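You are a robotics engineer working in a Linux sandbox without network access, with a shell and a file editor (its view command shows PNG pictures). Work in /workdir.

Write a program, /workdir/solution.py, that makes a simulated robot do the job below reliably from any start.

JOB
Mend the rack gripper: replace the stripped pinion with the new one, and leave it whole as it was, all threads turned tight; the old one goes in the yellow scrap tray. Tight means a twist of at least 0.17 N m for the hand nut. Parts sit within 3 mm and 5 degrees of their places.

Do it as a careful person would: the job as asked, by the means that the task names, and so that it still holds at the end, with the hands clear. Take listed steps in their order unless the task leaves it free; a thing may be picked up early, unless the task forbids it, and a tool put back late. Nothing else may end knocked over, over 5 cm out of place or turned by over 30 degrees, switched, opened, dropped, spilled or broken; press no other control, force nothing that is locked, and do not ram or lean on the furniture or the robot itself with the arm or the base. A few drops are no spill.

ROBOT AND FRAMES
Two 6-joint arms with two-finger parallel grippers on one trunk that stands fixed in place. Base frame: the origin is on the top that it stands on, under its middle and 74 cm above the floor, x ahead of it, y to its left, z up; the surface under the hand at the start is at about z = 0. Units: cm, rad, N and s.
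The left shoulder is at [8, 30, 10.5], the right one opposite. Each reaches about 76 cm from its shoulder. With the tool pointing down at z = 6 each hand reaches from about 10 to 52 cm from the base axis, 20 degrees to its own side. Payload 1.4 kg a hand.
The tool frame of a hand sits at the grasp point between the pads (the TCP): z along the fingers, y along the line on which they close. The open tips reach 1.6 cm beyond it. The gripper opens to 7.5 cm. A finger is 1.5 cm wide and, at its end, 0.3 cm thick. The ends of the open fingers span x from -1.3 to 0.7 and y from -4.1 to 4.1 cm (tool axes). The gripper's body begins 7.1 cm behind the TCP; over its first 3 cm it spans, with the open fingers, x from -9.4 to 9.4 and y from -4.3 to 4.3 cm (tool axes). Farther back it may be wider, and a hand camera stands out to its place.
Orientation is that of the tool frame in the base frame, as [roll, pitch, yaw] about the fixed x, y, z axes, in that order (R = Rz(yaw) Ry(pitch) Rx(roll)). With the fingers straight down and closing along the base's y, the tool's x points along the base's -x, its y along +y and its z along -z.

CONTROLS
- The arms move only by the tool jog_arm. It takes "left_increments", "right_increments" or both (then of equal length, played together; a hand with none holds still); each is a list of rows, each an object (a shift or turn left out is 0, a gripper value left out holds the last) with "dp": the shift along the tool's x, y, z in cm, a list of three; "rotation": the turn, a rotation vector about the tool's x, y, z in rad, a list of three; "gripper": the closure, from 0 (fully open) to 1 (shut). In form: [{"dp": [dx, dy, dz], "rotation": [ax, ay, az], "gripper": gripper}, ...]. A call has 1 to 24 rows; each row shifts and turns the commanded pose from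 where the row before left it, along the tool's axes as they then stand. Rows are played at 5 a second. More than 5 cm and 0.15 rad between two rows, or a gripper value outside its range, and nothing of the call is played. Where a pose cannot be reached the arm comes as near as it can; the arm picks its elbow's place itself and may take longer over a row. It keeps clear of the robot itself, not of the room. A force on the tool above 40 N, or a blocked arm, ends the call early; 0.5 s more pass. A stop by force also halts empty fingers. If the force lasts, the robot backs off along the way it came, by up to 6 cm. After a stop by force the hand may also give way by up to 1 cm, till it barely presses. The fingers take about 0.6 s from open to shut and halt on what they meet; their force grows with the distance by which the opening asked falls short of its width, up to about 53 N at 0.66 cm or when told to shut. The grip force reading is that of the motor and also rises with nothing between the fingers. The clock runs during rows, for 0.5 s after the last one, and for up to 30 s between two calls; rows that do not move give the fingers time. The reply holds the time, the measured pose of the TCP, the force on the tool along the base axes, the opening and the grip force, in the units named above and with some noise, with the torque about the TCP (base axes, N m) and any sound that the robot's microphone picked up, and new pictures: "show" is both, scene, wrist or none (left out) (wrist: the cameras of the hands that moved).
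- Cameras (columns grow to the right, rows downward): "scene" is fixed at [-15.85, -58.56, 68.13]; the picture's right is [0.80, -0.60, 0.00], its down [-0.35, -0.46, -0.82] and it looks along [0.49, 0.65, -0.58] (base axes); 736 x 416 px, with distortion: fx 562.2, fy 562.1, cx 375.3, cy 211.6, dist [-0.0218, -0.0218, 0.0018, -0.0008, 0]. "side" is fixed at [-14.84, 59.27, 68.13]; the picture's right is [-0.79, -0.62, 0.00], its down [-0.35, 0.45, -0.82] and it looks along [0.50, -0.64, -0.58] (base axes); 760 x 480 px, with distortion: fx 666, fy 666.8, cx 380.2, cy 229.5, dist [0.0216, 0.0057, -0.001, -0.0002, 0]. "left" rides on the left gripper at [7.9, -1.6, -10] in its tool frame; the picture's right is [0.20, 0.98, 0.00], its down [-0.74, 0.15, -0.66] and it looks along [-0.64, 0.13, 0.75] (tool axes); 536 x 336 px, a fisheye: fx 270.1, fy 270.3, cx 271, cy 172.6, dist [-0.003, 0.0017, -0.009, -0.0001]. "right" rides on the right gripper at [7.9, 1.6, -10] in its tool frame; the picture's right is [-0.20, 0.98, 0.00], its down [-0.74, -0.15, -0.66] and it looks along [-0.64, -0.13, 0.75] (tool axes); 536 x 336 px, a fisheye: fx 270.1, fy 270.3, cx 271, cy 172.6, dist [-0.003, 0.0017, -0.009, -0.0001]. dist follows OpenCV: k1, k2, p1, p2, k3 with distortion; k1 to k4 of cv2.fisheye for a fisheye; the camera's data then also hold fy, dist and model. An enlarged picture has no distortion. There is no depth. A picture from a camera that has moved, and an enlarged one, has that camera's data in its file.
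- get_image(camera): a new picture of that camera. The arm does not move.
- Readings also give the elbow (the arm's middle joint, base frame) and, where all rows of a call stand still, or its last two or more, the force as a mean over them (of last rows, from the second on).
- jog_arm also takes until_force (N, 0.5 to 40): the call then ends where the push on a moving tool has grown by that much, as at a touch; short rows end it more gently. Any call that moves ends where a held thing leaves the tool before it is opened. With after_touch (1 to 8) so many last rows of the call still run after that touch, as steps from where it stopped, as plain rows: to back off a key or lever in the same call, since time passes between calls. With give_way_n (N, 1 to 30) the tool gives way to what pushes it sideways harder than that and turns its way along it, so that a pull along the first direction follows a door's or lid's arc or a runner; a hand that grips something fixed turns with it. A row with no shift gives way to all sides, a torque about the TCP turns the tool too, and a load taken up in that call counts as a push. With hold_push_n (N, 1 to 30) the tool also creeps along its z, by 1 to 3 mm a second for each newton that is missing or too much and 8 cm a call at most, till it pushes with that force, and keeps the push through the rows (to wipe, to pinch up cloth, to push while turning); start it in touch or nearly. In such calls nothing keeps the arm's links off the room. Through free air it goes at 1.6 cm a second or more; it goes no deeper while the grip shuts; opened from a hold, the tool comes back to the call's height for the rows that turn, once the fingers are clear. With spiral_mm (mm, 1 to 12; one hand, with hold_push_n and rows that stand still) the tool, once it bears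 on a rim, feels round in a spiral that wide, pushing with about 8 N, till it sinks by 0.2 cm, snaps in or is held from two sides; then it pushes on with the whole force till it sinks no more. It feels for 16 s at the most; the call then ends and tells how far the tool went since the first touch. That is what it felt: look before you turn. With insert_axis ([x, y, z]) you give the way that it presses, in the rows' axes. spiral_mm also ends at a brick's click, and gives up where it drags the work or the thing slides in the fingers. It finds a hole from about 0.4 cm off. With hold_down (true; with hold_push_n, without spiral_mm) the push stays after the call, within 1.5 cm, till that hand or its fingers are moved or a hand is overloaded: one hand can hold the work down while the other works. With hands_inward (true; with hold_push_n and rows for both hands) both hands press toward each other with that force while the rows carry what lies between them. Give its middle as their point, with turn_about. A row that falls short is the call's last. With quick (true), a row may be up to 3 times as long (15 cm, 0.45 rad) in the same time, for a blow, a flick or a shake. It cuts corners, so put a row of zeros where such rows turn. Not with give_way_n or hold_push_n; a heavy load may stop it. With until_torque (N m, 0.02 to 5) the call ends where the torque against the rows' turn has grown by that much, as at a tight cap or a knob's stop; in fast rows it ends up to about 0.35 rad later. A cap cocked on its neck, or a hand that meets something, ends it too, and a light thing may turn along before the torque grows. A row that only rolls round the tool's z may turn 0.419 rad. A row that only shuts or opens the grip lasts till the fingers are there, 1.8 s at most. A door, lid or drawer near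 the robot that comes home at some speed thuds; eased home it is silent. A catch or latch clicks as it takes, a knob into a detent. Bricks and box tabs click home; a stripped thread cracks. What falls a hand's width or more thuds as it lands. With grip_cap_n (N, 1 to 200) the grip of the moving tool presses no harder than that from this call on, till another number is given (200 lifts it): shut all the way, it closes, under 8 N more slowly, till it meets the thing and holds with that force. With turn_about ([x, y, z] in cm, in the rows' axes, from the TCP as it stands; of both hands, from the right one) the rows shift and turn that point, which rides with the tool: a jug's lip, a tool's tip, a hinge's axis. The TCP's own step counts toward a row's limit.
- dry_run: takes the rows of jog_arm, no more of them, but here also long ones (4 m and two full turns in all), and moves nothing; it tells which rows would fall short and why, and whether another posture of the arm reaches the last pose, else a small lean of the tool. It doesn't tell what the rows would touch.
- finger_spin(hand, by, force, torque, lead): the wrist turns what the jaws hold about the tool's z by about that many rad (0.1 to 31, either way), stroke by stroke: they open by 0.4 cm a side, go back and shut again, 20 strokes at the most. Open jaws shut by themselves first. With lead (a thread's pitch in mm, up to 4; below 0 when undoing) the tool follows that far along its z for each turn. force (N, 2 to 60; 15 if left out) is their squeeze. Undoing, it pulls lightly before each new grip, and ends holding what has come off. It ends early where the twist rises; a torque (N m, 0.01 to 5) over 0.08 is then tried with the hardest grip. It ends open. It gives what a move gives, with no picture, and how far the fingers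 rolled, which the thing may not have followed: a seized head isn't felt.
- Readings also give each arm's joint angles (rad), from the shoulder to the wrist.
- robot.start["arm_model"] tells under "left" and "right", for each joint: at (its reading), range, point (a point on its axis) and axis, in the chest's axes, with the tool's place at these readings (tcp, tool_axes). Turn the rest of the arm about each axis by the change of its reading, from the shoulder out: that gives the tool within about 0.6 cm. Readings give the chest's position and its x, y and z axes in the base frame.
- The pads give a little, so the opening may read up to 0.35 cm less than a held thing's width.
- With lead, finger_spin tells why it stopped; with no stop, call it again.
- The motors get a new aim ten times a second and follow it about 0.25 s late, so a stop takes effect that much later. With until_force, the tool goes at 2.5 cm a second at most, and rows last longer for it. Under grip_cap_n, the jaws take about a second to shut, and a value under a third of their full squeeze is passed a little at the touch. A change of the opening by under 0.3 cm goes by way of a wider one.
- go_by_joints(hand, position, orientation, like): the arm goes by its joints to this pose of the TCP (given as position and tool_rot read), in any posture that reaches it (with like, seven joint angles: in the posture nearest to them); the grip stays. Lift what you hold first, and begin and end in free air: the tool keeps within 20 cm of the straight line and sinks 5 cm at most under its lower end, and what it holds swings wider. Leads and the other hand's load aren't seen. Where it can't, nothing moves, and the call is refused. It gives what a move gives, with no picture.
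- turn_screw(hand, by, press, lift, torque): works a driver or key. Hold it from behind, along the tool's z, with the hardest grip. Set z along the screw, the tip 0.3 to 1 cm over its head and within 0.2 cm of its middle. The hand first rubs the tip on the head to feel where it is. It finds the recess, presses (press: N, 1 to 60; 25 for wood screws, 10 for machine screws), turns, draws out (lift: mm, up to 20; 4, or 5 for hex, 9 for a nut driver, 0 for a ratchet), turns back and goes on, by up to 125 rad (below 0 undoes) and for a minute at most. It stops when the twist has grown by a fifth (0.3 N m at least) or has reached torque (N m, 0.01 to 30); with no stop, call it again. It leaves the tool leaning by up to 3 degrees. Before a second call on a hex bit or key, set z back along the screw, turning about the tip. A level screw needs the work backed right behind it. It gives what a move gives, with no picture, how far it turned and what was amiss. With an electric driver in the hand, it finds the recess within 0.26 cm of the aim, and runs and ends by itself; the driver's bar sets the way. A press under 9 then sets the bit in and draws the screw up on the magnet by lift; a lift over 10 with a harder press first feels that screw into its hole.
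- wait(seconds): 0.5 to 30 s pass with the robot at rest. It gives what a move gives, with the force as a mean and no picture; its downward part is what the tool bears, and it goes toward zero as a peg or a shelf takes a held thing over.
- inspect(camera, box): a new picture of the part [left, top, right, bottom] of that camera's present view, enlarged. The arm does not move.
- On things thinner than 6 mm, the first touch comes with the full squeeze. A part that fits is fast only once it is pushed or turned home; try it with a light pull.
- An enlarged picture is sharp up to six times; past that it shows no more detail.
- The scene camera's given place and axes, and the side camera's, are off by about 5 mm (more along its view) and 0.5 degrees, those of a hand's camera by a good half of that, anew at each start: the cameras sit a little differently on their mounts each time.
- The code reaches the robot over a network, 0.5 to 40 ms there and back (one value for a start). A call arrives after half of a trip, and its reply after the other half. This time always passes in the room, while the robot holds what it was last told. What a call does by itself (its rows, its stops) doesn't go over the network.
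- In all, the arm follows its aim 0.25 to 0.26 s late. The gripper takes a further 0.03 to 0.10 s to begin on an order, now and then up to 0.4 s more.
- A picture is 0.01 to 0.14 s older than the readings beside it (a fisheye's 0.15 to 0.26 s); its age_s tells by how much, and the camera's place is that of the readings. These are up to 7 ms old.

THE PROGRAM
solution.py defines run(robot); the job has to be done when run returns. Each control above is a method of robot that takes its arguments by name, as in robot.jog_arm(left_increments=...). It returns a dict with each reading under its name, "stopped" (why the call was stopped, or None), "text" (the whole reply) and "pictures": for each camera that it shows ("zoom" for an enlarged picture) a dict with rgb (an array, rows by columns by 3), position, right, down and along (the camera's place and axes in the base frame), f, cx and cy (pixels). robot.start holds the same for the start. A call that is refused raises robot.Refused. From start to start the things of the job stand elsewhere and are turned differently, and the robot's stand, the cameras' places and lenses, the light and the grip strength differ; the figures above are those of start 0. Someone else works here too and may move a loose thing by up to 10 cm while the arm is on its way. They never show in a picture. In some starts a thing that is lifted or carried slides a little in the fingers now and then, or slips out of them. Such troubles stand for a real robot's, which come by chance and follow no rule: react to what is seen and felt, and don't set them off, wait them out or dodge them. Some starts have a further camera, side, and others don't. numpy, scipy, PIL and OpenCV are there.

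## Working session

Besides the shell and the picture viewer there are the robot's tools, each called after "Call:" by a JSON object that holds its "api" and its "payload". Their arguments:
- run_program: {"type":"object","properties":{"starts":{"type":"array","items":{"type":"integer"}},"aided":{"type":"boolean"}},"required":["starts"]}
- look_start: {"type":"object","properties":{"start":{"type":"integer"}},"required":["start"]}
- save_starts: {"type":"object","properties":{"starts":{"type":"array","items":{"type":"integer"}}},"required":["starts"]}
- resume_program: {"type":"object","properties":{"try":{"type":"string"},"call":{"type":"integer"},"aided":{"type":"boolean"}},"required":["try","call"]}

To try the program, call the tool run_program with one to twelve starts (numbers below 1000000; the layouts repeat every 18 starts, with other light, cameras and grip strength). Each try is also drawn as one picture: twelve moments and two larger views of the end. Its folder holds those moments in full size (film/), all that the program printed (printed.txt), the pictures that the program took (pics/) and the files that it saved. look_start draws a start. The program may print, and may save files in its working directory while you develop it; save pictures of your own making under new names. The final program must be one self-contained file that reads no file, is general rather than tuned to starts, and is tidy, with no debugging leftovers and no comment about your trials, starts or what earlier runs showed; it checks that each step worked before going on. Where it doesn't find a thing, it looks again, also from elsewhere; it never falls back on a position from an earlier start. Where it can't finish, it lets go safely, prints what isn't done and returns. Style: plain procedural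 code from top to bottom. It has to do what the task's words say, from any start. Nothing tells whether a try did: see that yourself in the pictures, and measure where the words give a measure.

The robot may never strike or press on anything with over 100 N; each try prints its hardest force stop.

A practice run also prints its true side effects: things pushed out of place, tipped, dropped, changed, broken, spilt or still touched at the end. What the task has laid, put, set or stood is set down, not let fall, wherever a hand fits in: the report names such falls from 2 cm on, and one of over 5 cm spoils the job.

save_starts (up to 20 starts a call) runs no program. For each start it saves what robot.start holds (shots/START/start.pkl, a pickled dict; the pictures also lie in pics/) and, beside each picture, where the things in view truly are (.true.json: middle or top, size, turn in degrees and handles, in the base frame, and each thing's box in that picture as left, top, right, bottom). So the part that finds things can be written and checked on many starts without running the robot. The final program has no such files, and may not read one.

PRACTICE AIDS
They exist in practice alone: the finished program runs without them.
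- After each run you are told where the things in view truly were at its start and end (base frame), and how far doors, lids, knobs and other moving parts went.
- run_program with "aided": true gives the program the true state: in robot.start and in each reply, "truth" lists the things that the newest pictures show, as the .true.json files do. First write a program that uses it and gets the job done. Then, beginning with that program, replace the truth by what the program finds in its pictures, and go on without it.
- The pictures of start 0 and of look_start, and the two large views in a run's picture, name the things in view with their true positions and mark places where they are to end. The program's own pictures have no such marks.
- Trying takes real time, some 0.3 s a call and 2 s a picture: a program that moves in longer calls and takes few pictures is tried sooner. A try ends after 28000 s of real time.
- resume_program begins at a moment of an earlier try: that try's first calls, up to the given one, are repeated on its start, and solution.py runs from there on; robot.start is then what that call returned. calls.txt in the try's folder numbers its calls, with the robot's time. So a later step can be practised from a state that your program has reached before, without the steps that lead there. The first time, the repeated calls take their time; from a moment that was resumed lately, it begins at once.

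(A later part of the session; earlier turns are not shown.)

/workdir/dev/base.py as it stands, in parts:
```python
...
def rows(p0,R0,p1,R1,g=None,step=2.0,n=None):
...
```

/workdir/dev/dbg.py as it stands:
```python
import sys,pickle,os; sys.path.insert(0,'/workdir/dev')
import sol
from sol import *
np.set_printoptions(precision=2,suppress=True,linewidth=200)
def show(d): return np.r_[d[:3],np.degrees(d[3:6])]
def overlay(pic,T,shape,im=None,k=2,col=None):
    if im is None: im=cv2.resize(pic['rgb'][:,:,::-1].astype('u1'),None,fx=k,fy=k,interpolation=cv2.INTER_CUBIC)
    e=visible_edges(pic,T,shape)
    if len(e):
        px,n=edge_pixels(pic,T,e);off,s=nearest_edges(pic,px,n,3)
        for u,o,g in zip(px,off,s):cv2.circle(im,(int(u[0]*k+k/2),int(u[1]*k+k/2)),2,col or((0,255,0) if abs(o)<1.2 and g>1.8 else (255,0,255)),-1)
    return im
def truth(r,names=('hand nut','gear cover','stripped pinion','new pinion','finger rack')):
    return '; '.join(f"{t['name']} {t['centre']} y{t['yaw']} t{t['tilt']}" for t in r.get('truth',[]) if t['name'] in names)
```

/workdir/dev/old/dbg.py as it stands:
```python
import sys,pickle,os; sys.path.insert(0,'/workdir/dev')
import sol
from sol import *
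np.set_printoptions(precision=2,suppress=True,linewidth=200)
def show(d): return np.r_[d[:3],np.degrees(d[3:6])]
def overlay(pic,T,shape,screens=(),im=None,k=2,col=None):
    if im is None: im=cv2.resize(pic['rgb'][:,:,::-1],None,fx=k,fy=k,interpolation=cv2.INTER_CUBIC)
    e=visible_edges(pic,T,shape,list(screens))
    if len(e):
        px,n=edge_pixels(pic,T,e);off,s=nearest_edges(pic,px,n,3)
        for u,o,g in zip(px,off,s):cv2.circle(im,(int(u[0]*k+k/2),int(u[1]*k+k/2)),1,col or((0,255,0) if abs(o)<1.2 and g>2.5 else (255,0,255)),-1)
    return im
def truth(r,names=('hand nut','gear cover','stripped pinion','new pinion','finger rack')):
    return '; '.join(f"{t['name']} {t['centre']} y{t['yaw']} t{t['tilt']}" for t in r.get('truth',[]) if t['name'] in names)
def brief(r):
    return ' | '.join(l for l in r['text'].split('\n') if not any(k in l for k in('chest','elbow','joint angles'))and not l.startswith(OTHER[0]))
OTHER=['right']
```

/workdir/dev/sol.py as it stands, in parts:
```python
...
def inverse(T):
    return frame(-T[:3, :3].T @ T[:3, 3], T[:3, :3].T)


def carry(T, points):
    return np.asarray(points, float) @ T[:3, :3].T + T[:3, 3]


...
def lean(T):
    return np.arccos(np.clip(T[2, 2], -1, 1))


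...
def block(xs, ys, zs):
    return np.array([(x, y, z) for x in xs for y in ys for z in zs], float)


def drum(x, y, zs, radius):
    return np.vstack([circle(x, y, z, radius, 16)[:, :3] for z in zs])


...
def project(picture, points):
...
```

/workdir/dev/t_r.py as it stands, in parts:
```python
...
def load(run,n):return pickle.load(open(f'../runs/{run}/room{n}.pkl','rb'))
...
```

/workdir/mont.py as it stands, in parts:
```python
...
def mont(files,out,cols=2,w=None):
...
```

```bash
cd /workdir; ls runs | tail -30; for s in 0 3 7 11 17; do echo == $s; grep -n -E "INJECTED|search|!!!!!" runs/023_start$s/log.txt | cut -c1-260 | head -8; done
```

```text
020_start28
020_start29
020_start31
020_start34
020_start35
020_start43
021_start18
021_start21
021_start22
021_start23
021_start27
021_start29
021_start30
021_start31
021_start32
021_start33
021_start35
021_start36
022_start37
022_start38
023_start0
023_start1
023_start11
023_start13
023_start15
023_start17
023_start3
023_start5
023_start7
023_start9
== 0
121:120   281 INJECTED drop of cover share 0.19 [24.44, 7.79, 12.99]
122:120   281 !!!!! the cover slipped out of the fingers | nuts [19.7, 1.6, 0.7] y-74 t0; [19.2, 6.8, 0.7] y-101 t0 | cover [29.0, 5.5, 7.2] y-90 t39 | old [29.0, 5.0, 5.3] y-90 t0 | new [31.1, 22.9, 1.2] y-179 t0
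131:130   287   search left cover [23.9   7.76  4.5 ] False q0.58 [23.9   7.76 11.15] y0.3 t0.3 False true [29.0, 5.5, 7.2] y-90 t39 13s
139:137   301   search left cover [23.9   7.76  4.5 ] False q0.38 [23.9   7.76 11.15] y0.3 t0.3 False true [29.0, 5.5, 7.2] y-90 t39 11s
143:142   316   search left cover [23.9  20.76  1.  ] False q0.47 [23.9   7.76 11.15] y0.3 t0.3 False true [29.0, 5.5, 7.2] y-90 t39 8s
152:152   332   search right cover [23.9  -5.24  1.  ] False q0.34 [23.9   7.76 11.15] y0.3 t0.3 False true [29.0, 5.5, 7.2] y-90 t39 9s
156:158   349   search left cover [10.9   7.76  1.  ] False q0.40 [23.9   7.76 11.15] y0.3 t0.3 False true [29.0, 5.5, 7.2] y-90 t39 5s
163:166   358   search left cover [31.9   7.76  4.5 ] True q0.60 [38.32  0.77  4.24] y42.5 t51.4 False true [29.0, 5.5, 7.2] y-90 t39 10s
== 3
133:128   295 INJECTED drop of cover share 0.38 [26.62, -12.92, 13.68]
134:128   295 !!!!! the cover slipped out of the fingers | nuts [14.6, -0.2, 0.7] y-38 t0; [14.7, -5.1, 0.7] y133 t0 | cover [32.9, -3.5, 0.9] y-168 t8 | old [24.1, 0.0, 5.3] y-95 t0 | new [0.7, 19.0, 1.2] y170 t0
138:135   300   search right cover [ 26.27 -13.68   1.  ] True q0.56 [ 21.49 -20.79   4.24] y52.3 t73.3 False true [32.9, -3.5, 0.9] y-168 t8 10s
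141:136   300 !!!!! neither hand can get at the cover | nuts [14.6, -0.2, 0.7] y-38 t0; [14.7, -5.1, 0.7] y133 t0 | cover [32.9, -3.5, 0.9] y-168 t8 | old [24.1, 0.0, 5.3] y-95 t0 | new [0.7, 19.0, 1.2] y170 t0
144:140   311   search right cover [ 21.49 -20.79   1.  ] False q0.46 [ 21.49 -20.79   4.24] y52.3 t73.3 False true [32.9, -3.5, 0.9] y-168 t8 8s
146:143   318   search right cover [ 21.49 -20.79   1.  ] True q0.70 [ 20.41 -18.67   4.82] y-1.9 t64.9 False true [32.9, -3.5, 0.9] y-168 t8 6s
154:153   332   search right cover [ 20.41 -18.67   1.  ] False q0.53 [ 20.41 -18.67   4.82] y-1.9 t64.9 False true [32.9, -3.5, 0.9] y-168 t8 6s
156:156   338   search right cover [ 20.41 -18.67   1.  ] False q0.74 [ 20.41 -18.67   4.82] y-1.9 t64.9 False true [32.9, -3.5, 0.9] y-168 t8 6s
== 7
121:124   297 INJECTED drop of cover share 0.50 [19.68, 11.35, 13.7]
122:124   297 !!!!! the cover slipped out of the fingers | nuts [19.6, 2.0, 0.7] y-70 t0; [19.7, 7.3, 0.7] y-104 t0 | cover [17.3, 16.2, 0.4] y-157 t180 | old [29.0, 5.0, 5.3] y-90 t0 | new [29.7, 20.4, 1.2] y-108 t0
127:131   303   search left cover [19.92 11.83  1.  ] True q0.79 [26.82  3.35  5.38] y155.8 t55.0 False true [17.3, 16.2, 0.4] y-157 t180 12s
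147:150   329   search left cover [26.82  3.35  4.5 ] False q0.42 [26.82  3.35  5.38] y155.8 t55.0 False true [17.3, 16.2, 0.4] y-157 t180 9s
153:155   341   search left cover [26.82  3.35  4.5 ] True q0.54 [28.9   7.02  4.08] y90.9 t49.2 False true [17.3, 16.2, 0.4] y-157 t180 9s
166:169   362   search left cover [28.9   7.02  4.5 ] False q0.37 [28.9   7.02  4.08] y90.9 t49.2 False true [17.3, 16.2, 0.4] y-157 t180 8s
173:175   372   search left cover [28.9   7.02  4.5 ] True q0.62 [29.9  11.78  2.1 ] y10.9 t36.0 False true [17.3, 16.2, 0.4] y-157 t180 12s
174:175   372 !!!!! neither hand can get at the cover | nuts [19.6, 2.0, 0.7] y-70 t0; [19.7, 7.3, 0.7] y-104 t0 | cover [17.3, 16.2, 0.4] y-157 t180 | old [29.0, 5.0, 5.3] y-90 t0 | new [29.7, 20.4, 1.2] y-108 t0
== 11
124:123   277 INJECTED drop of cover share 0.45 [33.68, 20.89, 13.13]
125:123   277 !!!!! the cover slipped out of the fingers | nuts [19.0, 7.2, 0.7] y-31 t0; [17.7, 12.2, 0.7] y-52 t0 | cover [36.6, 16.8, 3.1] y-90 t39 | old [29.0, 10.0, 5.3] y-89 t0 | new [28.7, -4.9, 1.2] y-47 t0
134:135   285   search left cover [34.2  19.44  1.  ] False q0.44 [34.2  19.44 11.37] y28.5 t0.0 False true [36.6, 16.8, 3.1] y-90 t39 14s
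155:151   317 !!!!! the fingers met something on their way down to the cover | nuts [19.0, 7.2, 0.7] y-31 t0; [17.7, 12.2, 0.7] y-52 t0 | cover [36.6, 16.8, 3.1] y-90 t39 | old [29.0, 10.0, 5.3] y-89 t0 | new [28.7, -4.9, 1.2] y-47 t0
167:165   328   search left cover [29.53  6.91  4.5 ] True q0.48 [23.29 10.23  6.28] y166.1 t68.0 False true [36.6, 16.8, 3.1] y-90 t39 10s
183:182   350   search left cover [23.29 10.23  1.  ] False q0.30 [23.29 10.23  6.28] y166.1 t68.0 False true [36.6, 16.8, 3.1] y-90 t39 15s
189:187   363   search left cover [23.29 10.23  1.  ] True q0.53 [24.32 13.39  1.85] y50.4 t64.4 False true [36.6, 16.8, 3.1] y-90 t39 10s
190:187   363 !!!!! neither hand can get at the cover | nuts [19.0, 7.2, 0.7] y-31 t0; [17.7, 12.2, 0.7] y-52 t0 | cover [36.6, 16.8, 3.1] y-90 t39 | old [29.0, 10.0, 5.3] y-89 t0 | new [28.7, -4.9, 1.2] y-47 t0
== 17
120:120   269 INJECTED drop of cover share 0.29 [28.0, 15.92, 13.28]
121:120   269 !!!!! the cover slipped out of the fingers | nuts [14.7, 10.2, 0.7] y134 t0; [14.7, 4.7, 0.7] y104 t0 | cover [24.2, 12.6, 6.6] y-90 t23 | old [24.0, 10.1, 5.3] y-89 t0 | new [8.9, 0.6, 1.2] y-100 t0
128:130   276   search left cover [27.44 17.12  4.5 ] False q0.24 [27.44 17.12 11.41] y1.1 t0.4 False true [24.2, 12.6, 6.6] y-90 t23 11s
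134:135   287   search left cover [27.44 17.12  4.5 ] False q0.62 [27.44 17.12 11.41] y1.1 t0.4 False true [24.2, 12.6, 6.6] y-90 t23 14s
137:141   302   search left cover [27.44 30.12  1.  ] False q0.54 [27.44 17.12 11.41] y1.1 t0.4 False true [24.2, 12.6, 6.6] y-90 t23 5s
143:149   312   search left cover [27.44  4.12  4.5 ] False q0.37 [27.44 17.12 11.41] y1.1 t0.4 False true [24.2, 12.6, 6.6] y-90 t23 11s
146:155   326   search left cover [14.44 17.12  1.  ] True q0.54 [16.7  12.53  5.91] y156.6 t68.2 False true [24.2, 12.6, 6.6] y-90 t23 12s
159:169   345   search left cover [16.7  12.53  1.  ] False q0.52 [16.7  12.53  5.91] y156.6 t68.2 False true [24.2, 12.6, 6.6] y-90 t23 12s
```

```bash
cd /workdir; cat mont.py; cat dev/ed.py; cat dev/fake.py; cat dev/st.py | head -30
```

```text
import cv2,numpy as np,sys
def mont(files,out,cols=2,w=None):
    ims=[cv2.imread(f) if isinstance(f,str) else f for f in files]
    if w: ims=[cv2.resize(i,(w,int(i.shape[0]*w/i.shape[1])),interpolation=cv2.INTER_AREA if w<i.shape[1] else cv2.INTER_CUBIC) for i in ims]
    W=max(i.shape[1] for i in ims)
    rows=[]
    for k in range(0,len(ims),cols):
        g=ims[k:k+cols];H=max(i.shape[0] for i in g)
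        r=np.zeros((H,W*cols,3),np.uint8)
        for j,i in enumerate(g):
            r[:i.shape[0],j*W:j*W+i.shape[1]]=i
            f=files[k+j]
            if isinstance(f,str): cv2.putText(r,f.split('/')[-1][:-4],(j*W+3,14),0,0.45,(0,255,255),1)
        rows.append(r)
    cv2.imwrite(out,np.vstack(rows))
if __name__=='__main__':
    mont(sys.argv[4:],sys.argv[1],int(sys.argv[2]),int(sys.argv[3]) or None)
def sub(p,*pairs):
    s=open('/workdir/dev/'+p).read()
    for a,b in pairs:
        assert s.count(a)==1,(p,a,s.count(a))
        s=s.replace(a,b)
    open('/workdir/dev/'+p,'w').write(s)
"""The planning code on the known layouts, without pictures or motion."""
from dbg import *
import json,time
def truth_of(s):
    T={}
    for c in('scene','side','left','right'):
        for t in json.load(open(f'/workdir/shots/{s}/pics/000_{c}.true.json'))['things']:T[t['name']]=t
    return T
def room_of(s,cams=('scene','side')):
    st=pickle.load(open(f'/workdir/shots/{s}/start.pkl','rb'));T=truth_of(s);room=new_room(st)
    for c in cams:room['bare']|=cv2.erode(plan_view(room['cameras'][c],'table',0),np.ones((3,3),np.uint8))>.9
    note_housing(room,upright(T['gripper housing']['centre'][:2]+[0]));room['tray']=upright(T['scrap tray']['centre'][:2]+[.4])
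    room['parts'][4].update(pose=upright(T['new pinion']['centre'][:2]+[0]),lost=False)
    for arm in room['arms'].values():arm['meant']=arm['joints']=leaning_joints(arm,rest_pose(arm));arm['opening']=3.5
    return room
if __name__=='__main__':
  ims=[]
  for s in range(18):
    room=room_of(s);arm=worker(room);t0=time.time();out=f"{s} {arm['hand']} "
    try:
        for p in room['parts'][:3]:
            if p['colour']=='blue':out+='%.1f '%np.diff(stroke_ends(arm,nut_grasp(p)+[0,0,1.5]))[0]
            else:out+='G%s '%(grasp_for(room,arm,p,p['pose']) is not None)
            p['pose']=free_spot(room,p,[arm]);p['seated']=False;out+=str(p['pose'][:2,3].round())
        old,new=room['parts'][3:]
        for n,p,pose in(('old',old,old['pose']),('tray',old,room['tray']),('new',new,new['pose'])):
            out+=f' {n}:'+''.join(a['hand'][0] for a in room['arms'].values() if grasp_for(room,a,p,pose) is not None)
        for arm in room['arms'].values():
          g=grasp_for(room,arm,new,new['pose'])
          if g is not None:
            try:w=way_to(room,arm,raised(g,2.5));out+=' rows %d top %.1f'%(len(w),max(forward(arm,j)[0][2,3] for j in w))
            except Trouble as e:out+=' NOWAY'
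    except Trouble as e:out+=' '+str(e)
    print(out,'%.1fs'%(time.time()-t0))
    ims.append(cv2.applyColorMap(np.clip(np.sqrt(ground(room))*60,0,255).astype('u1')[::-1,::-1],cv2.COLORMAP_TURBO))
  cv2.imwrite('../v/a.png',np.vstack([np.hstack(ims[i:i+6]) for i in(0,6,12)]))
import sys,glob,re,numpy as np
for f in sorted(glob.glob(f'/workdir/runs/{sys.argv[1]}_*/log.txt')):
    t=open(f).read()
    g=lambda p:np.array([float(x) for x in re.findall(p,t)]+[9])
    b=g(r'bearings q([\d.]+)');r=[float(x) for m in re.findall(r'racks \[.*?\] \[(.*?)\]',t) for x in m.split() if ',' not in x]
    print(f[14:-8],'bear min %.2f med %.2f'%(b.min(),np.median(b)),'sight %.2f'%g(r'sight .* True q([\d.]+)').min(),'hold %.2f'%g(r'hold \w+ q([\d.]+)').min(),'mount %.2f'%g(r'mount q([\d.]+)').min(),'cal %.2f'%g(r'calibrated \w+ q([\d.]+)').min(),'housing %.2f'%g(r'housing q([\d.]+)').min(),'racks',min(r+[9]),'presses',t.count('press_home False'),'tightF',t.count('tighten False'),'troubles',t.count('!!!!!'))
```

```bash
cd /workdir; cat > /tmp/m.py <<'E'
import sys; sys.path.insert(0,'/workdir/dev'); sys.path.insert(0,'/workdir')
from dbg import *
from mont import mont
fs=[(0,129),(0,130),(3,134),(3,135),(7,130),(7,131),(11,135),(11,139),(17,129),(17,130),(17,135)]
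ims=[]
for s,n in fs:
    f=f'runs/023_start{s}/f{n}.pkl'
    if os.path.exists(f):
        p,g,r,t=pickle.load(open(f,'rb'));im=p['rgb'][:,:,::-1].copy();cv2.putText(im,f'{s} {n}',(3,15),0,.6,(0,255,255),2);ims.append(im);print(s,n,im.shape,p['f'])
mont(ims,'v/a.png',3,560)
E
python3 /tmp/m.py
```

```text
0 129 (536, 536, 3) 1064.6
0 130 (536, 536, 3) 295.5
3 134 (536, 536, 3) 1239.9
3 135 (536, 536, 3) 353.3
7 131 (536, 536, 3) 329.1
11 135 (536, 536, 3) 415.6
11 139 (536, 536, 3) 956.3
17 129 (536, 536, 3) 788.3
17 130 (536, 536, 3) 323.2
17 135 (536, 536, 3) 305.6
```

View /workdir/v/a.png

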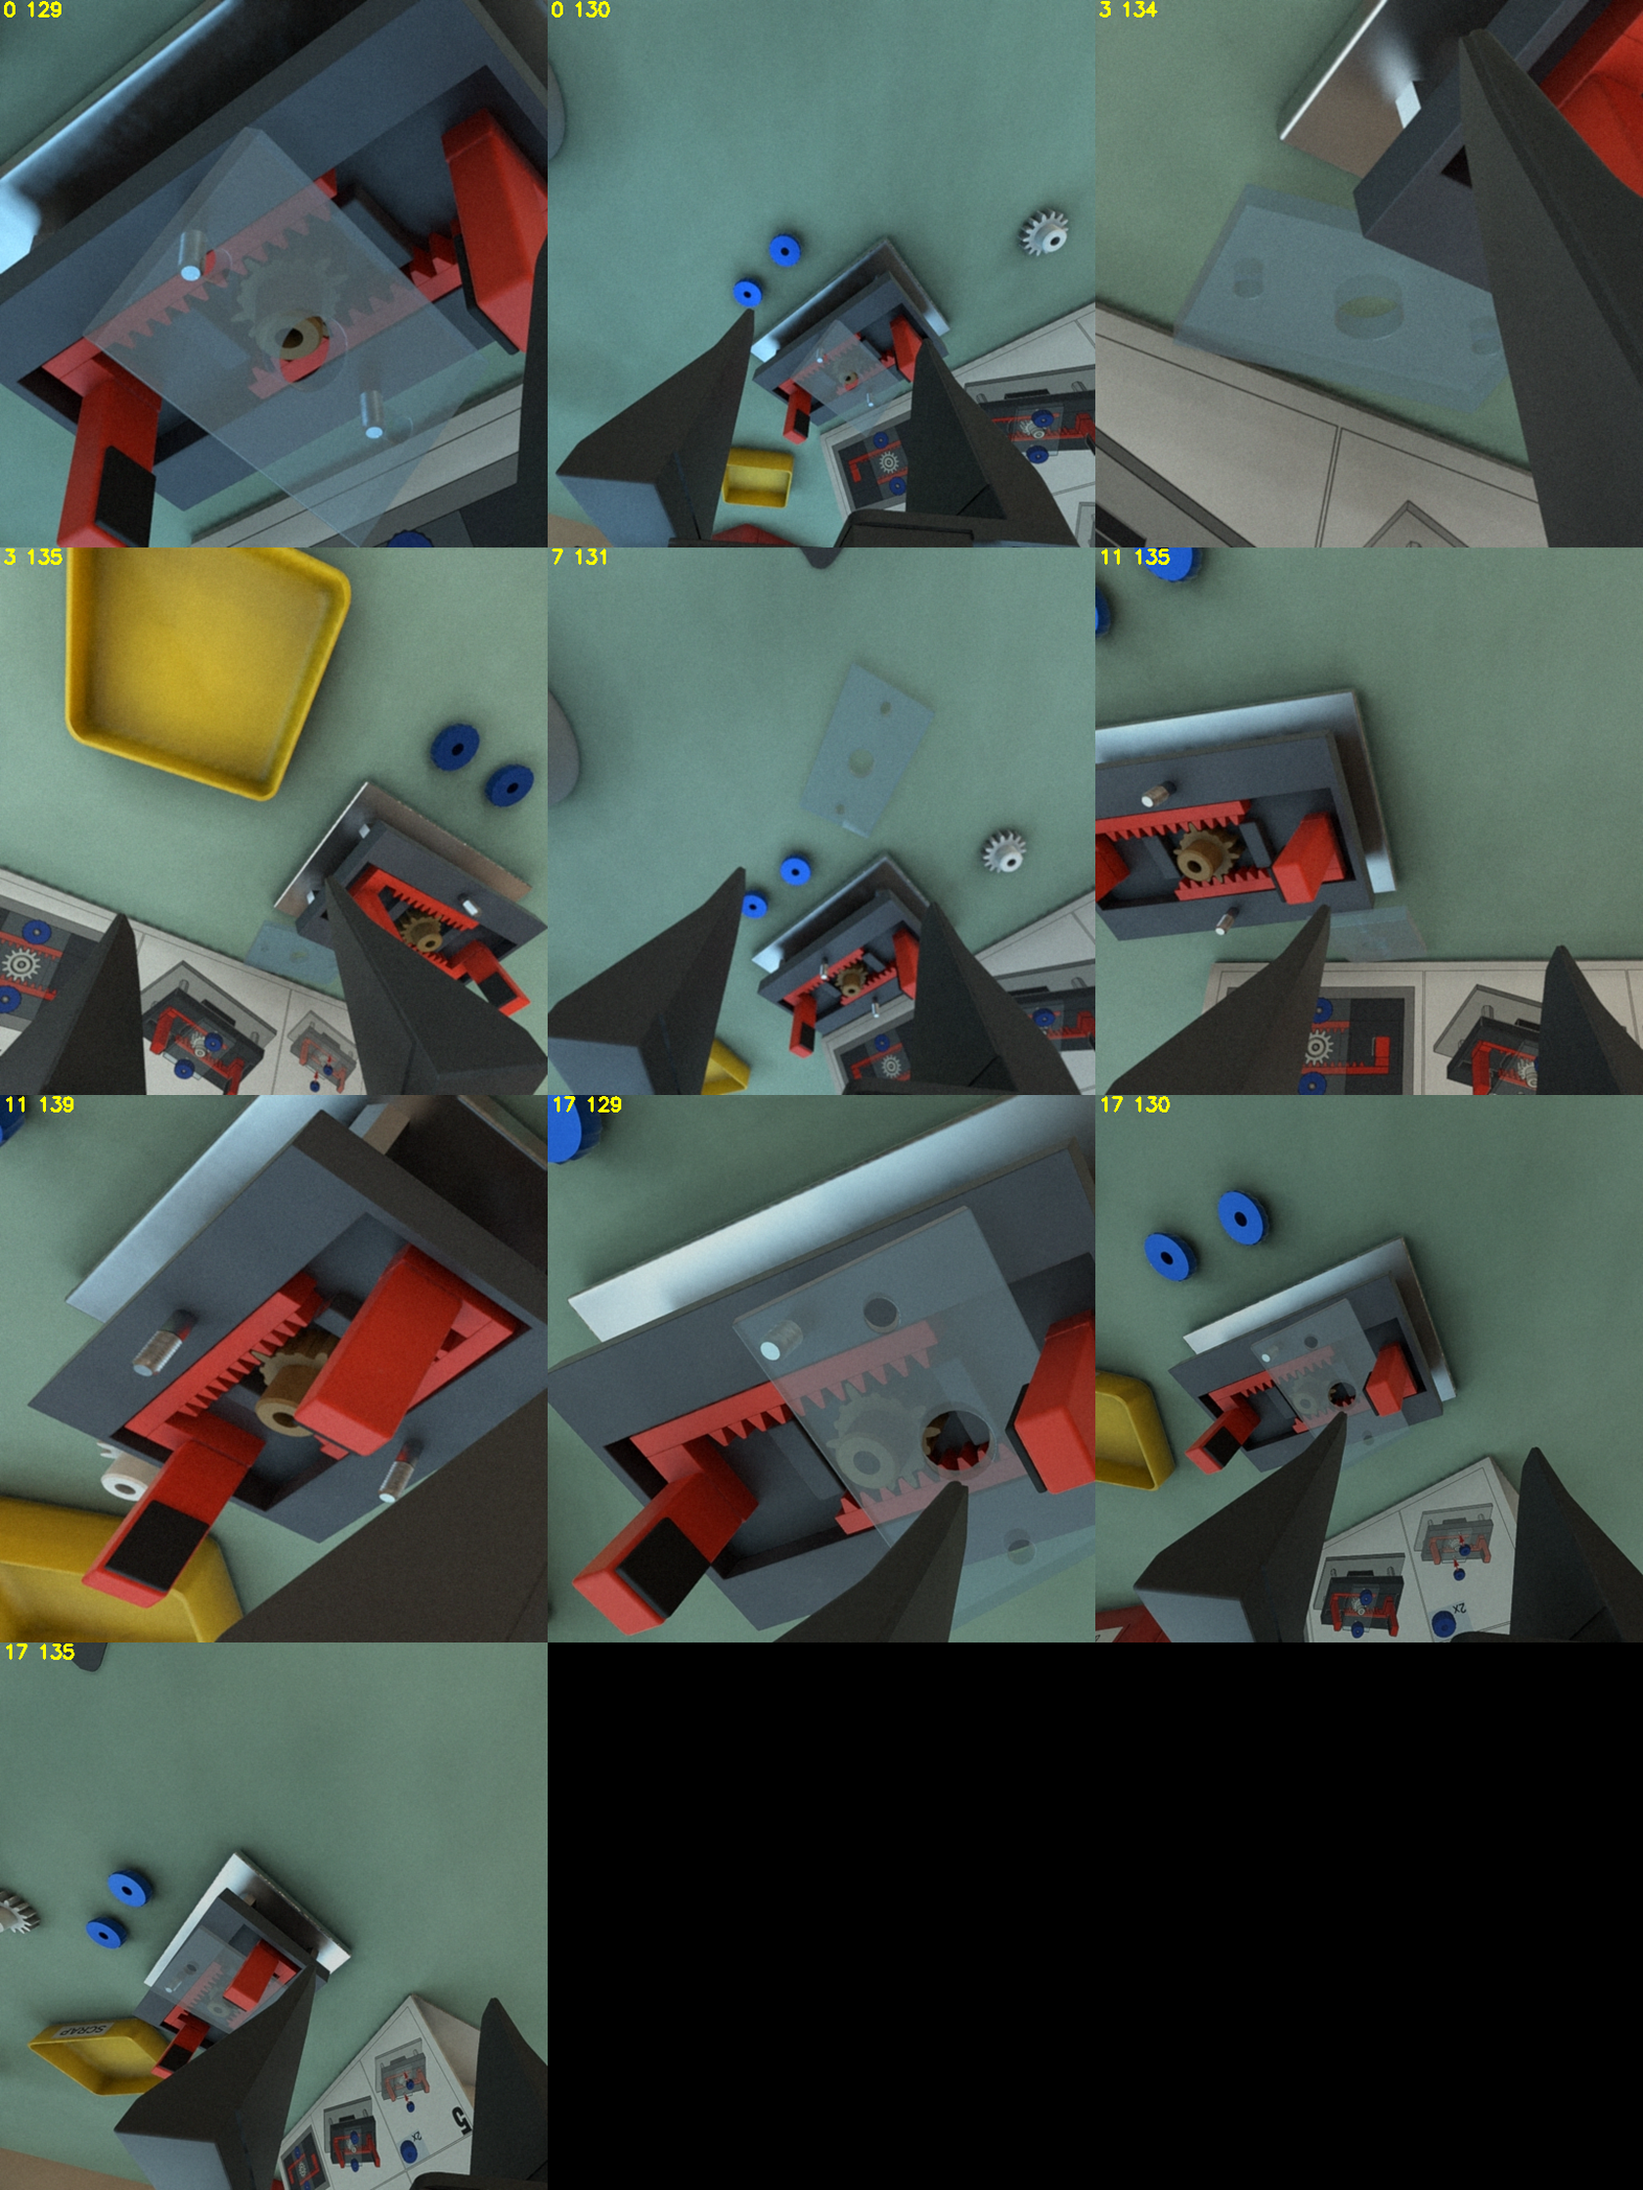

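```bash
cd /workdir; cat > /tmp/m.py <<'E'
import sys; sys.path.insert(0,'/workdir/dev'); sys.path.insert(0,'/workdir')
from dbg import *
p,g,r,t=pickle.load(open('runs/023_start0/f129.pkl','rb'))
for x in t: print(x)
E
python3 /tmp/m.py | cut -c1-400; ls runs | awk -F_ '{print $1}' | uniq -c; du -sh runs; df -h /workdir | tail -1; grep -l "slipped" runs/*/printed.txt
```

```text
{'name': 'finger rack', 'centre': [29.7, 6.8, 7.0], 'size': [9.2, 3.2, 5.8], 'yaw': -90.0, 'tilt': 0, 'foot_top_z': [4.1, 9.9]}
{'name': 'finger rack', 'centre': [28.3, 3.2, 7.0], 'size': [9.2, 3.2, 5.8], 'yaw': 90.0, 'tilt': 0, 'foot_top_z': [4.1, 9.9]}
{'name': 'new pinion', 'centre': [31.1, 22.9, 1.2], 'size': [3.1, 3.2, 2.4], 'yaw': -179.0, 'tilt': 0, 'foot_top_z': [0.0, 2.4]}
{'name': 'gear cover', 'centre': [29.0, 5.5, 7.2], 'size': [5.6, 8.8, 0.8], 'yaw': -90.0, 'tilt': 39, 'foot_top_z': [5.2, 9.3]}
{'name': 'hand nut', 'centre': [19.7, 1.6, 0.7], 'size': [2.5, 2.5, 1.3], 'yaw': -74.0, 'tilt': 0, 'foot_top_z': [0.0, 1.3]}
{'name': 'hand nut', 'centre': [19.2, 6.8, 0.7], 'size': [2.5, 2.5, 1.3], 'yaw': -101.0, 'tilt': 0, 'foot_top_z': [0.0, 1.3]}
{'name': 'stripped pinion', 'centre': [29.0, 5.0, 5.3], 'size': [3.1, 3.2, 2.4], 'yaw': -90.0, 'tilt': 0, 'foot_top_z': [4.1, 6.5]}
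{'name': 'yellow scrap tray', 'top': [40.2, -21.9, 0.4], 'size': [11.2, 9.2], 'yaw': -51.0}
{'name': 'gripper housing', 'centre': [29.0, 5.0, 3.6], 'size': [17.0, 11.0, 7.2], 'yaw': -90.0, 'tilt': 0, 'foot_top_z': [0.0, 7.2]}
{'name': 'scrap tray', 'centre': [40.2, -21.9, 1.5], 'size': [12.0, 10.0, 3.0], 'yaw': -51.0, 'tilt': 0, 'foot_top_z': [0.0, 3.0]}
{'name': 'leaflet', 'centre': [49.6, 12.3, 13.3], 'size': [42.0, 19.3, 26.5], 'yaw': -92.0, 'tilt': 0, 'foot_top_z': [0.0, 26.5]}
{'name': 'parts bin', 'centre': [62.0, -47.0, 6.3], 'size': [15.0, 23.5, 12.5], 'yaw': -94.0, 'tilt': 0, 'foot_top_z': [0.0, 12.5], 'handles': [[50.6, -46.2, 6.5]]}
      1 002
      1 003
      1 004
      1 005
      2 006
      1 007
      1 008
      1 009
      1 010
      1 011
      1 012
      1 013
      1 014
      1 015
      1 016
      4 017
     12 018
     12 019
     12 020
     12 021
      2 022
     10 023
11G	runs
/dev/vda        252G   13G   70G  15% /
runs/015_start13/printed.txt
runs/018_start7/printed.txt
runs/020_start18/printed.txt
runs/020_start21/printed.txt
runs/021_start23/printed.txt
runs/022_start37/printed.txt
runs/023_start0/printed.txt
runs/023_start1/printed.txt
runs/023_start11/printed.txt
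runs/023_start13/printed.txt
runs/023_start15/printed.txt
runs/023_start17/printed.txt
runs/023_start3/printed.txt
runs/023_start5/printed.txt
runs/023_start7/printed.txt
runs/023_start9/printed.txt
```

```bash
cd /workdir; for r in 015_start13 018_start7 020_start18 020_start21 021_start23; do grep -h "slipped" runs/$r/log.txt | cut -c1-220; done; cat runs/022_start37/printed.txt | head -5
cat > dev/t_veil.py <<'E'
"""Colours of veiled and unveiled pixels."""
from dbg import *
import glob,re
def face_mask(p,T,grow=0):
    m=np.zeros(p['rgb'].shape[:2],np.uint8)
    px=project(p,carry(T,block((-4.4-grow,4.4+grow),(-2.8-grow,2.8+grow),(0,.8))))
    cv2.fillConvexPoly(m,cv2.convexHull(px.round().astype(np.int32)),1)
    if grow<0:
        for x,r in((-3.3,.5),(0,1),(3.3,.5)):cv2.fillConvexPoly(m,cv2.convexHull(project(p,carry(T,drum(x,0,(0,.8),r))).round().astype(np.int32)),0)
    return m>0
def screen_mask(p):
    m=np.zeros(p['rgb'].shape[:2],np.uint8)
    for s in p['screens'][:4]:
        q=carry(inverse(p['pose']),s)
        cv2.fillConvexPoly(m,cv2.convexHull(np.clip(project(p,s[q[:,2]>.5]),-5000,5000).round().astype(np.int32)),1)
    return cv2.dilate(m,np.ones((25,25)))>0
def logs(p,green):
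    l=np.log((cv2.GaussianBlur(p['rgb'].astype(np.float32),(0,0),1.5)+4)/green)
    return np.dstack([l[...,0]-l[...,1],l[...,1],l[...,2]-l[...,1]])
if __name__=='__main__':
  rng=np.random.default_rng(0);data=[]
  for d in sorted(glob.glob('/workdir/runs/02[013]_*')):
    t=open(d+'/log.txt').read();room=pickle.load(open(sorted(glob.glob(d+'/room*.pkl'))[0],'rb'))
    hand=re.search(r'calibrated (\w+)',t).group(1)
    for m in re.finditer(r'^\s*(\d+)\s+\d+\s+sight (left|right) cover True q([\d.]+)',t,re.M):
        n,c,q=int(m[1]),m[2],float(m[3])
        if q<.7 or not os.path.exists(f'{d}/f{n:03d}.pkl'):continue
        p,g,r,tru=pickle.load(open(f'{d}/f{n:03d}.pkl','rb'))
        if lean(r[0])>.1:continue
        L=logs(p,room['cameras'][c]['green']);s=screen_mask(p);i=face_mask(p,r[0],-.3)&~s;o=~face_mask(p,r[0],.3)&~s
        data.append((d,n,c,r[0][2,3]>3,L[i][rng.integers(i.sum(),size=2000)],L[o][rng.integers(o.sum(),size=2000)]))
  pickle.dump(data,open('/tmp/veil.pkl','wb'));print(len(data))
E
cd dev; python3 t_veil.py; cat > /tmp/m.py <<'E'
import pickle,numpy as np,cv2
D=pickle.load(open('/tmp/veil.pkl','rb'));rows=[]
for up in(False,True):
    I=np.vstack([d[4] for d in D if d[3]==up]);O=np.vstack([d[5] for d in D if d[3]==up]);row=[]
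    f=lambda X:{'pale':X[:,0]+X[:,2],'warm':X[:,0]-X[:,2],'light':X[:,1],'red':X[:,0],'blue':X[:,2]}
    for a,b in(('red','blue'),('blue','light'),('red','light')):
        im=np.zeros((400,400,3),np.uint8)
        for X,ch in((I,1),(O,2)):
            r={'red':(-.5,1.1),'blue':(-.6,1),'light':(-1.6,.8)}
            h=np.histogram2d(f(X)[b],f(X)[a],200,[r[b],r[a]])[0][::-1];im[...,ch]=cv2.resize(np.clip(np.log1p(h)*45,0,255).astype('u1'),(400,400),interpolation=0)
        for v in np.arange(-1.6,1.2,.2):
            x=int((v-r[a][0])/(r[a][1]-r[a][0])*400);y=int(400-(v-r[b][0])/(r[b][1]-r[b][0])*400)
            cv2.putText(im,'%.1f'%v,(x-8,395),0,.35,(255,255,255));cv2.putText(im,'%.1f'%v,(0,y+3),0,.35,(255,255,255))
        cv2.putText(im,f'x {a} y {b} up {up}',(100,15),0,.5,(255,255,255));row.append(im)
    rows.append(np.hstack(row))
cv2.imwrite('/workdir/v/a.png',np.vstack(rows))
E
python3 /tmp/m.py
```

```text
106   225 !!!!! Trouble('the cover slipped out of the fingers') | nuts [19.5, 5.8, 0.7] y84 t0; [19.4, -0.6, 0.7] y-131 t0 | cover [29.0, 5.0, 5.6] y-90 t0 | old [29.0, 5.0, 5.3] y-89 t0 | new [29.7, 20.4, 1.2] y-108 t0 
209   388 !!!!! the cover slipped out of the fingers | nuts [19.9, 3.8, 0.7] y-74 t0; [19.2, 9.0, 0.7] y-127 t0 | cover [20.0, -2.3, 1.0] y-90 t7 | old [40.3, -22.0, 1.6] y-90 t0 | new [29.0, 5.0, 5.3] y-141 t0
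121   266 !!!!! the cover slipped out of the fingers | nuts [14.8, -3.1, 0.7] y-56 t0; [14.8, 5.4, 0.7] y-104 t0 | cover [24.0, 0.0, 5.6] y-90 t0 | old [24.0, 0.1, 5.3] y-90 t0 | new [0.7, 19.0, 1.2] y170 t0
117   258 !!!!! the cover slipped out of the fingers | nuts [13.3, -6.8, 0.7] y31 t0; [14.3, -1.6, 0.7] y78 t0 | cover [24.1, -5.0, 5.6] y-89 t0 | old [24.0, -5.0, 5.3] y-90 t0 | new [14.3, 14.0, 1.2] y67 t0
Trouble: the cover slipped out of the fingers
Done.
125
```

View /workdir/v/a.png

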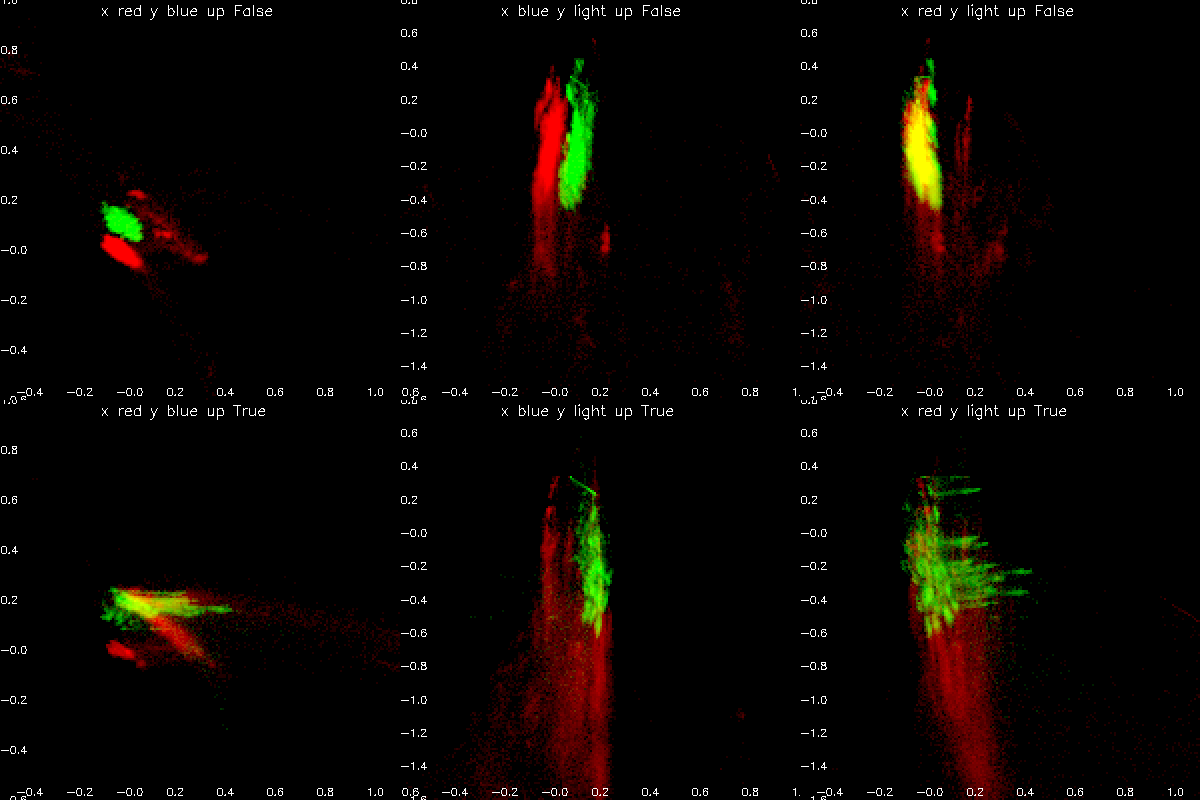

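```bash
cd /workdir; cat > /tmp/m.py <<'E'
import sys; sys.path.insert(0,'/workdir/dev'); sys.path.insert(0,'/workdir')
from t_veil import *
from mont import mont
fs=[(0,129,'left'),(0,130,'left'),(0,137,'left'),(3,134,'right'),(3,135,'right'),(7,131,'left'),(11,135,'left'),(17,129,'left'),(17,130,'left'),(17,135,'left'),(7,460,'left'),(11,165,'left')]
ims=[]
for s,n,c in fs:
    f=f'runs/023_start{s}/f{n}.pkl'
    if os.path.exists(f):
        room=pickle.load(open(sorted(glob.glob(f'runs/023_start{s}/room*.pkl'))[0],'rb'))
        p,g,r,t=pickle.load(open(f,'rb'));im=p['rgb'][:,:,::-1].copy()
        L=logs(p,room['cameras'][c]['green']);red,light,blue=L.transpose(2,0,1)
        m=(blue+.6*red>.05)&(blue>.045+.4*np.minimum(red,.15))&(blue<.28)&(light>-.62)&(light<.5)&(red<.5)
        im2=im.copy();im2[m]=(0,255,255)
        cv2.putText(im,f'{s} {n}',(3,15),0,.6,(0,255,255),2);ims+=[im,im2]
mont(ims,'v/a.png',6,300)
E
python3 /tmp/m.py
```

```text
(no output)
```

View /workdir/v/a.png

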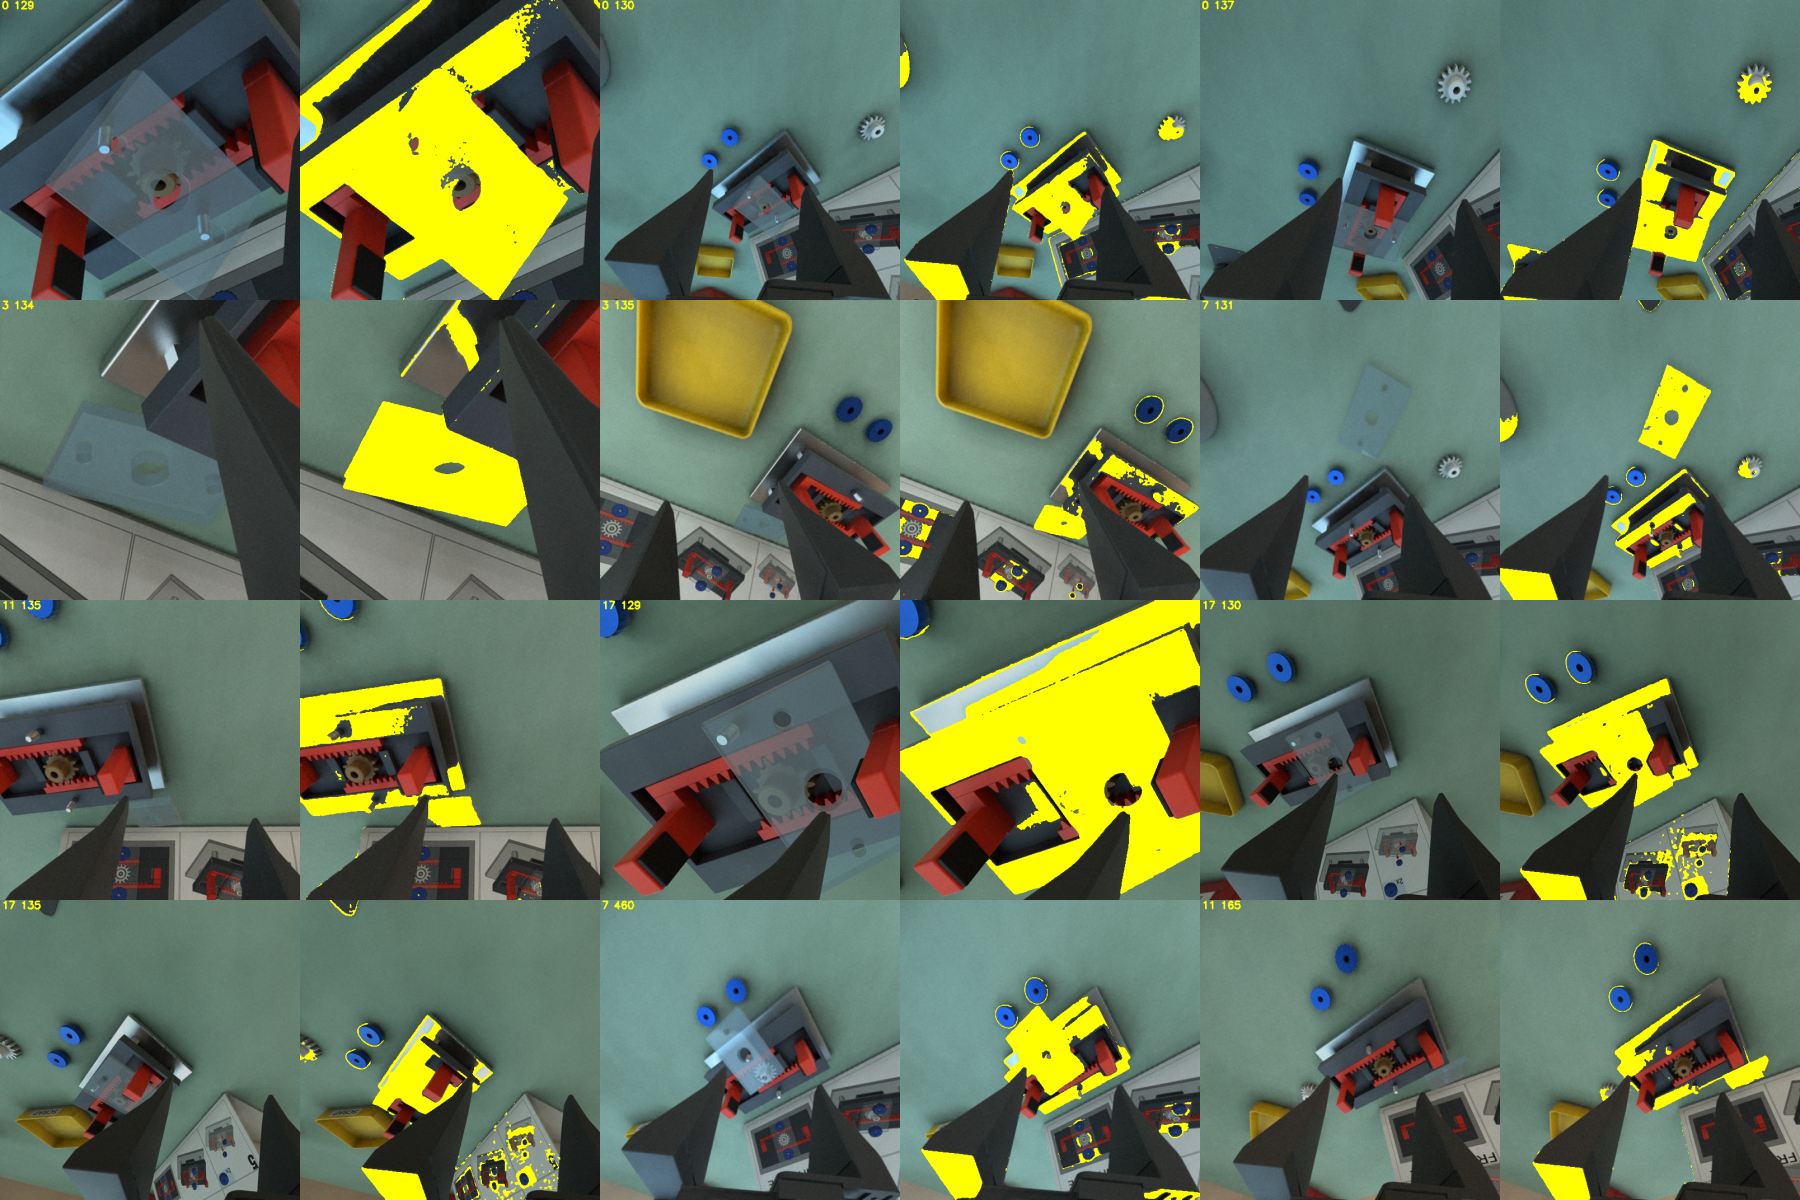

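```bash
cd /workdir; sed -n 121,128p runs/023_start7/log.txt | cut -c1-220; sed -n 120,131p runs/023_start7/calls.txt | cut -c1-150; ls runs/023_start7/pics | grep -E "^12[4-9]|^13[01]"; cat runs/023_start7/printed.txt | head -3; for s in 0 3 11 17; do ls runs/023_start$s/room*; done | tr '\n' ' '
```

```text
124   297 INJECTED drop of cover share 0.50 [19.68, 11.35, 13.7]
124   297 !!!!! the cover slipped out of the fingers | nuts [19.6, 2.0, 0.7] y-70 t0; [19.7, 7.3, 0.7] y-104 t0 | cover [17.3, 16.2, 0.4] y-157 t180 | old [29.0, 5.0, 5.3] y-90 t0 | new [29.7, 20.4, 1.2] y-108 t0
124   297 ===== trouble real 754
127   298   sight scene cover False q0.17 [ 0. -2.  0.] y-20.0 t0.0 true [17.3, 16.2, 0.4] y-157 t180
128   302     travel left [18.16 14.12 15.5 ] y-52.5 t180.0 err [-0.04  0.05 -0.14  0.07 -0.01 -0.34]
131   303     noted True [26.82  3.35  5.38] y155.8 t55.0 off place [-2.55 -2.12  0.23]
131   303   search left cover [19.92 11.83  1.  ] True q0.79 [26.82  3.35  5.38] y155.8 t55.0 False true [17.3, 16.2, 0.4] y-157 t180 12s
132   303   tray spot 5.4 [ 31.86 -25.2    0.4 ] y-0.0 t0.0
120 290.1 s jog_arm
121 291.0 s jog_arm
122 293.1 s jog_arm
123 295.8 s jog_arm
124 296.7 s jog_arm
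125 297.6 s jog_arm
126 297.6 s get_image
127 298.1 s inspect
128 301.9 s jog_arm
129 302.8 s jog_arm
130 302.8 s get_image
131 303.2 s inspect
131_zoom.json
131_zoom.png
no side camera
Trouble: the cover slipped out of the fingers
Trouble: neither hand can get at the cover
runs/023_start0/room109.pkl runs/023_start0/room120.pkl runs/023_start0/room167.pkl runs/023_start0/room173.pkl runs/023_start0/room179.pkl runs/023_start0/room185.pkl runs/023_start0/room191.pkl runs/023_start0/room20.pkl runs/023_start0/room201.pkl runs/023_start0/room211.pkl runs/023_start0/room260.pkl runs/023_start0/room294.pkl runs/023_start0/room307.pkl runs/023_start0/room308.pkl runs/023_start0/room66.pkl runs/023_start3/room113.pkl runs/023_start3/room128.pkl runs/023_start3/room136.pkl runs/023_start3/room182.pkl runs/023_start3/room198.pkl runs/023_start3/room20.pkl runs/023_start3/room227.pkl runs/023_start3/room263.pkl runs/023_start3/room290.pkl runs/023_start3/room311.pkl runs/023_start3/room318.pkl runs/023_start3/room338.pkl runs/023_start3/room359.pkl runs/023_start3/room367.pkl runs/023_start3/room375.pkl runs/023_start3/room383.pkl runs/023_start3/room386.pkl runs/023_start3/room388.pkl runs/023_start3/room390.pkl runs/023_start3/room392.pkl runs/023_start3/room394.pkl runs/023_start3/room396.pkl runs/023_start3/room69.pkl runs/023_start11/room111.pkl runs/023_start11/room123.pkl runs/023_start11/room151.pkl runs/023_start11/room187.pkl runs/023_start11/room23.pkl runs/023_start11/room296.pkl runs/023_start11/room328.pkl runs/023_start11/room339.pkl runs/023_start11/room371.pkl runs/023_start11/room468.pkl runs/023_start11/room479.pkl runs/023_start11/room491.pkl runs/023_start11/room502.pkl runs/023_start11/room503.pkl runs/023_start11/room66.pkl runs/023_start17/room106.pkl runs/023_start17/room120.pkl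 runs/023_start17/room180.pkl runs/023_start17/room23.pkl runs/023_start17/room245.pkl runs/023_start17/room298.pkl runs/023_start17/room327.pkl runs/023_start17/room348.pkl runs/023_start17/room358.pkl runs/023_start17/room368.pkl runs/023_start17/room400.pkl runs/023_start17/room421.pkl runs/023_start17/room429.pkl runs/023_start17/room430.pkl runs/023_start17/room64.pkl 
```

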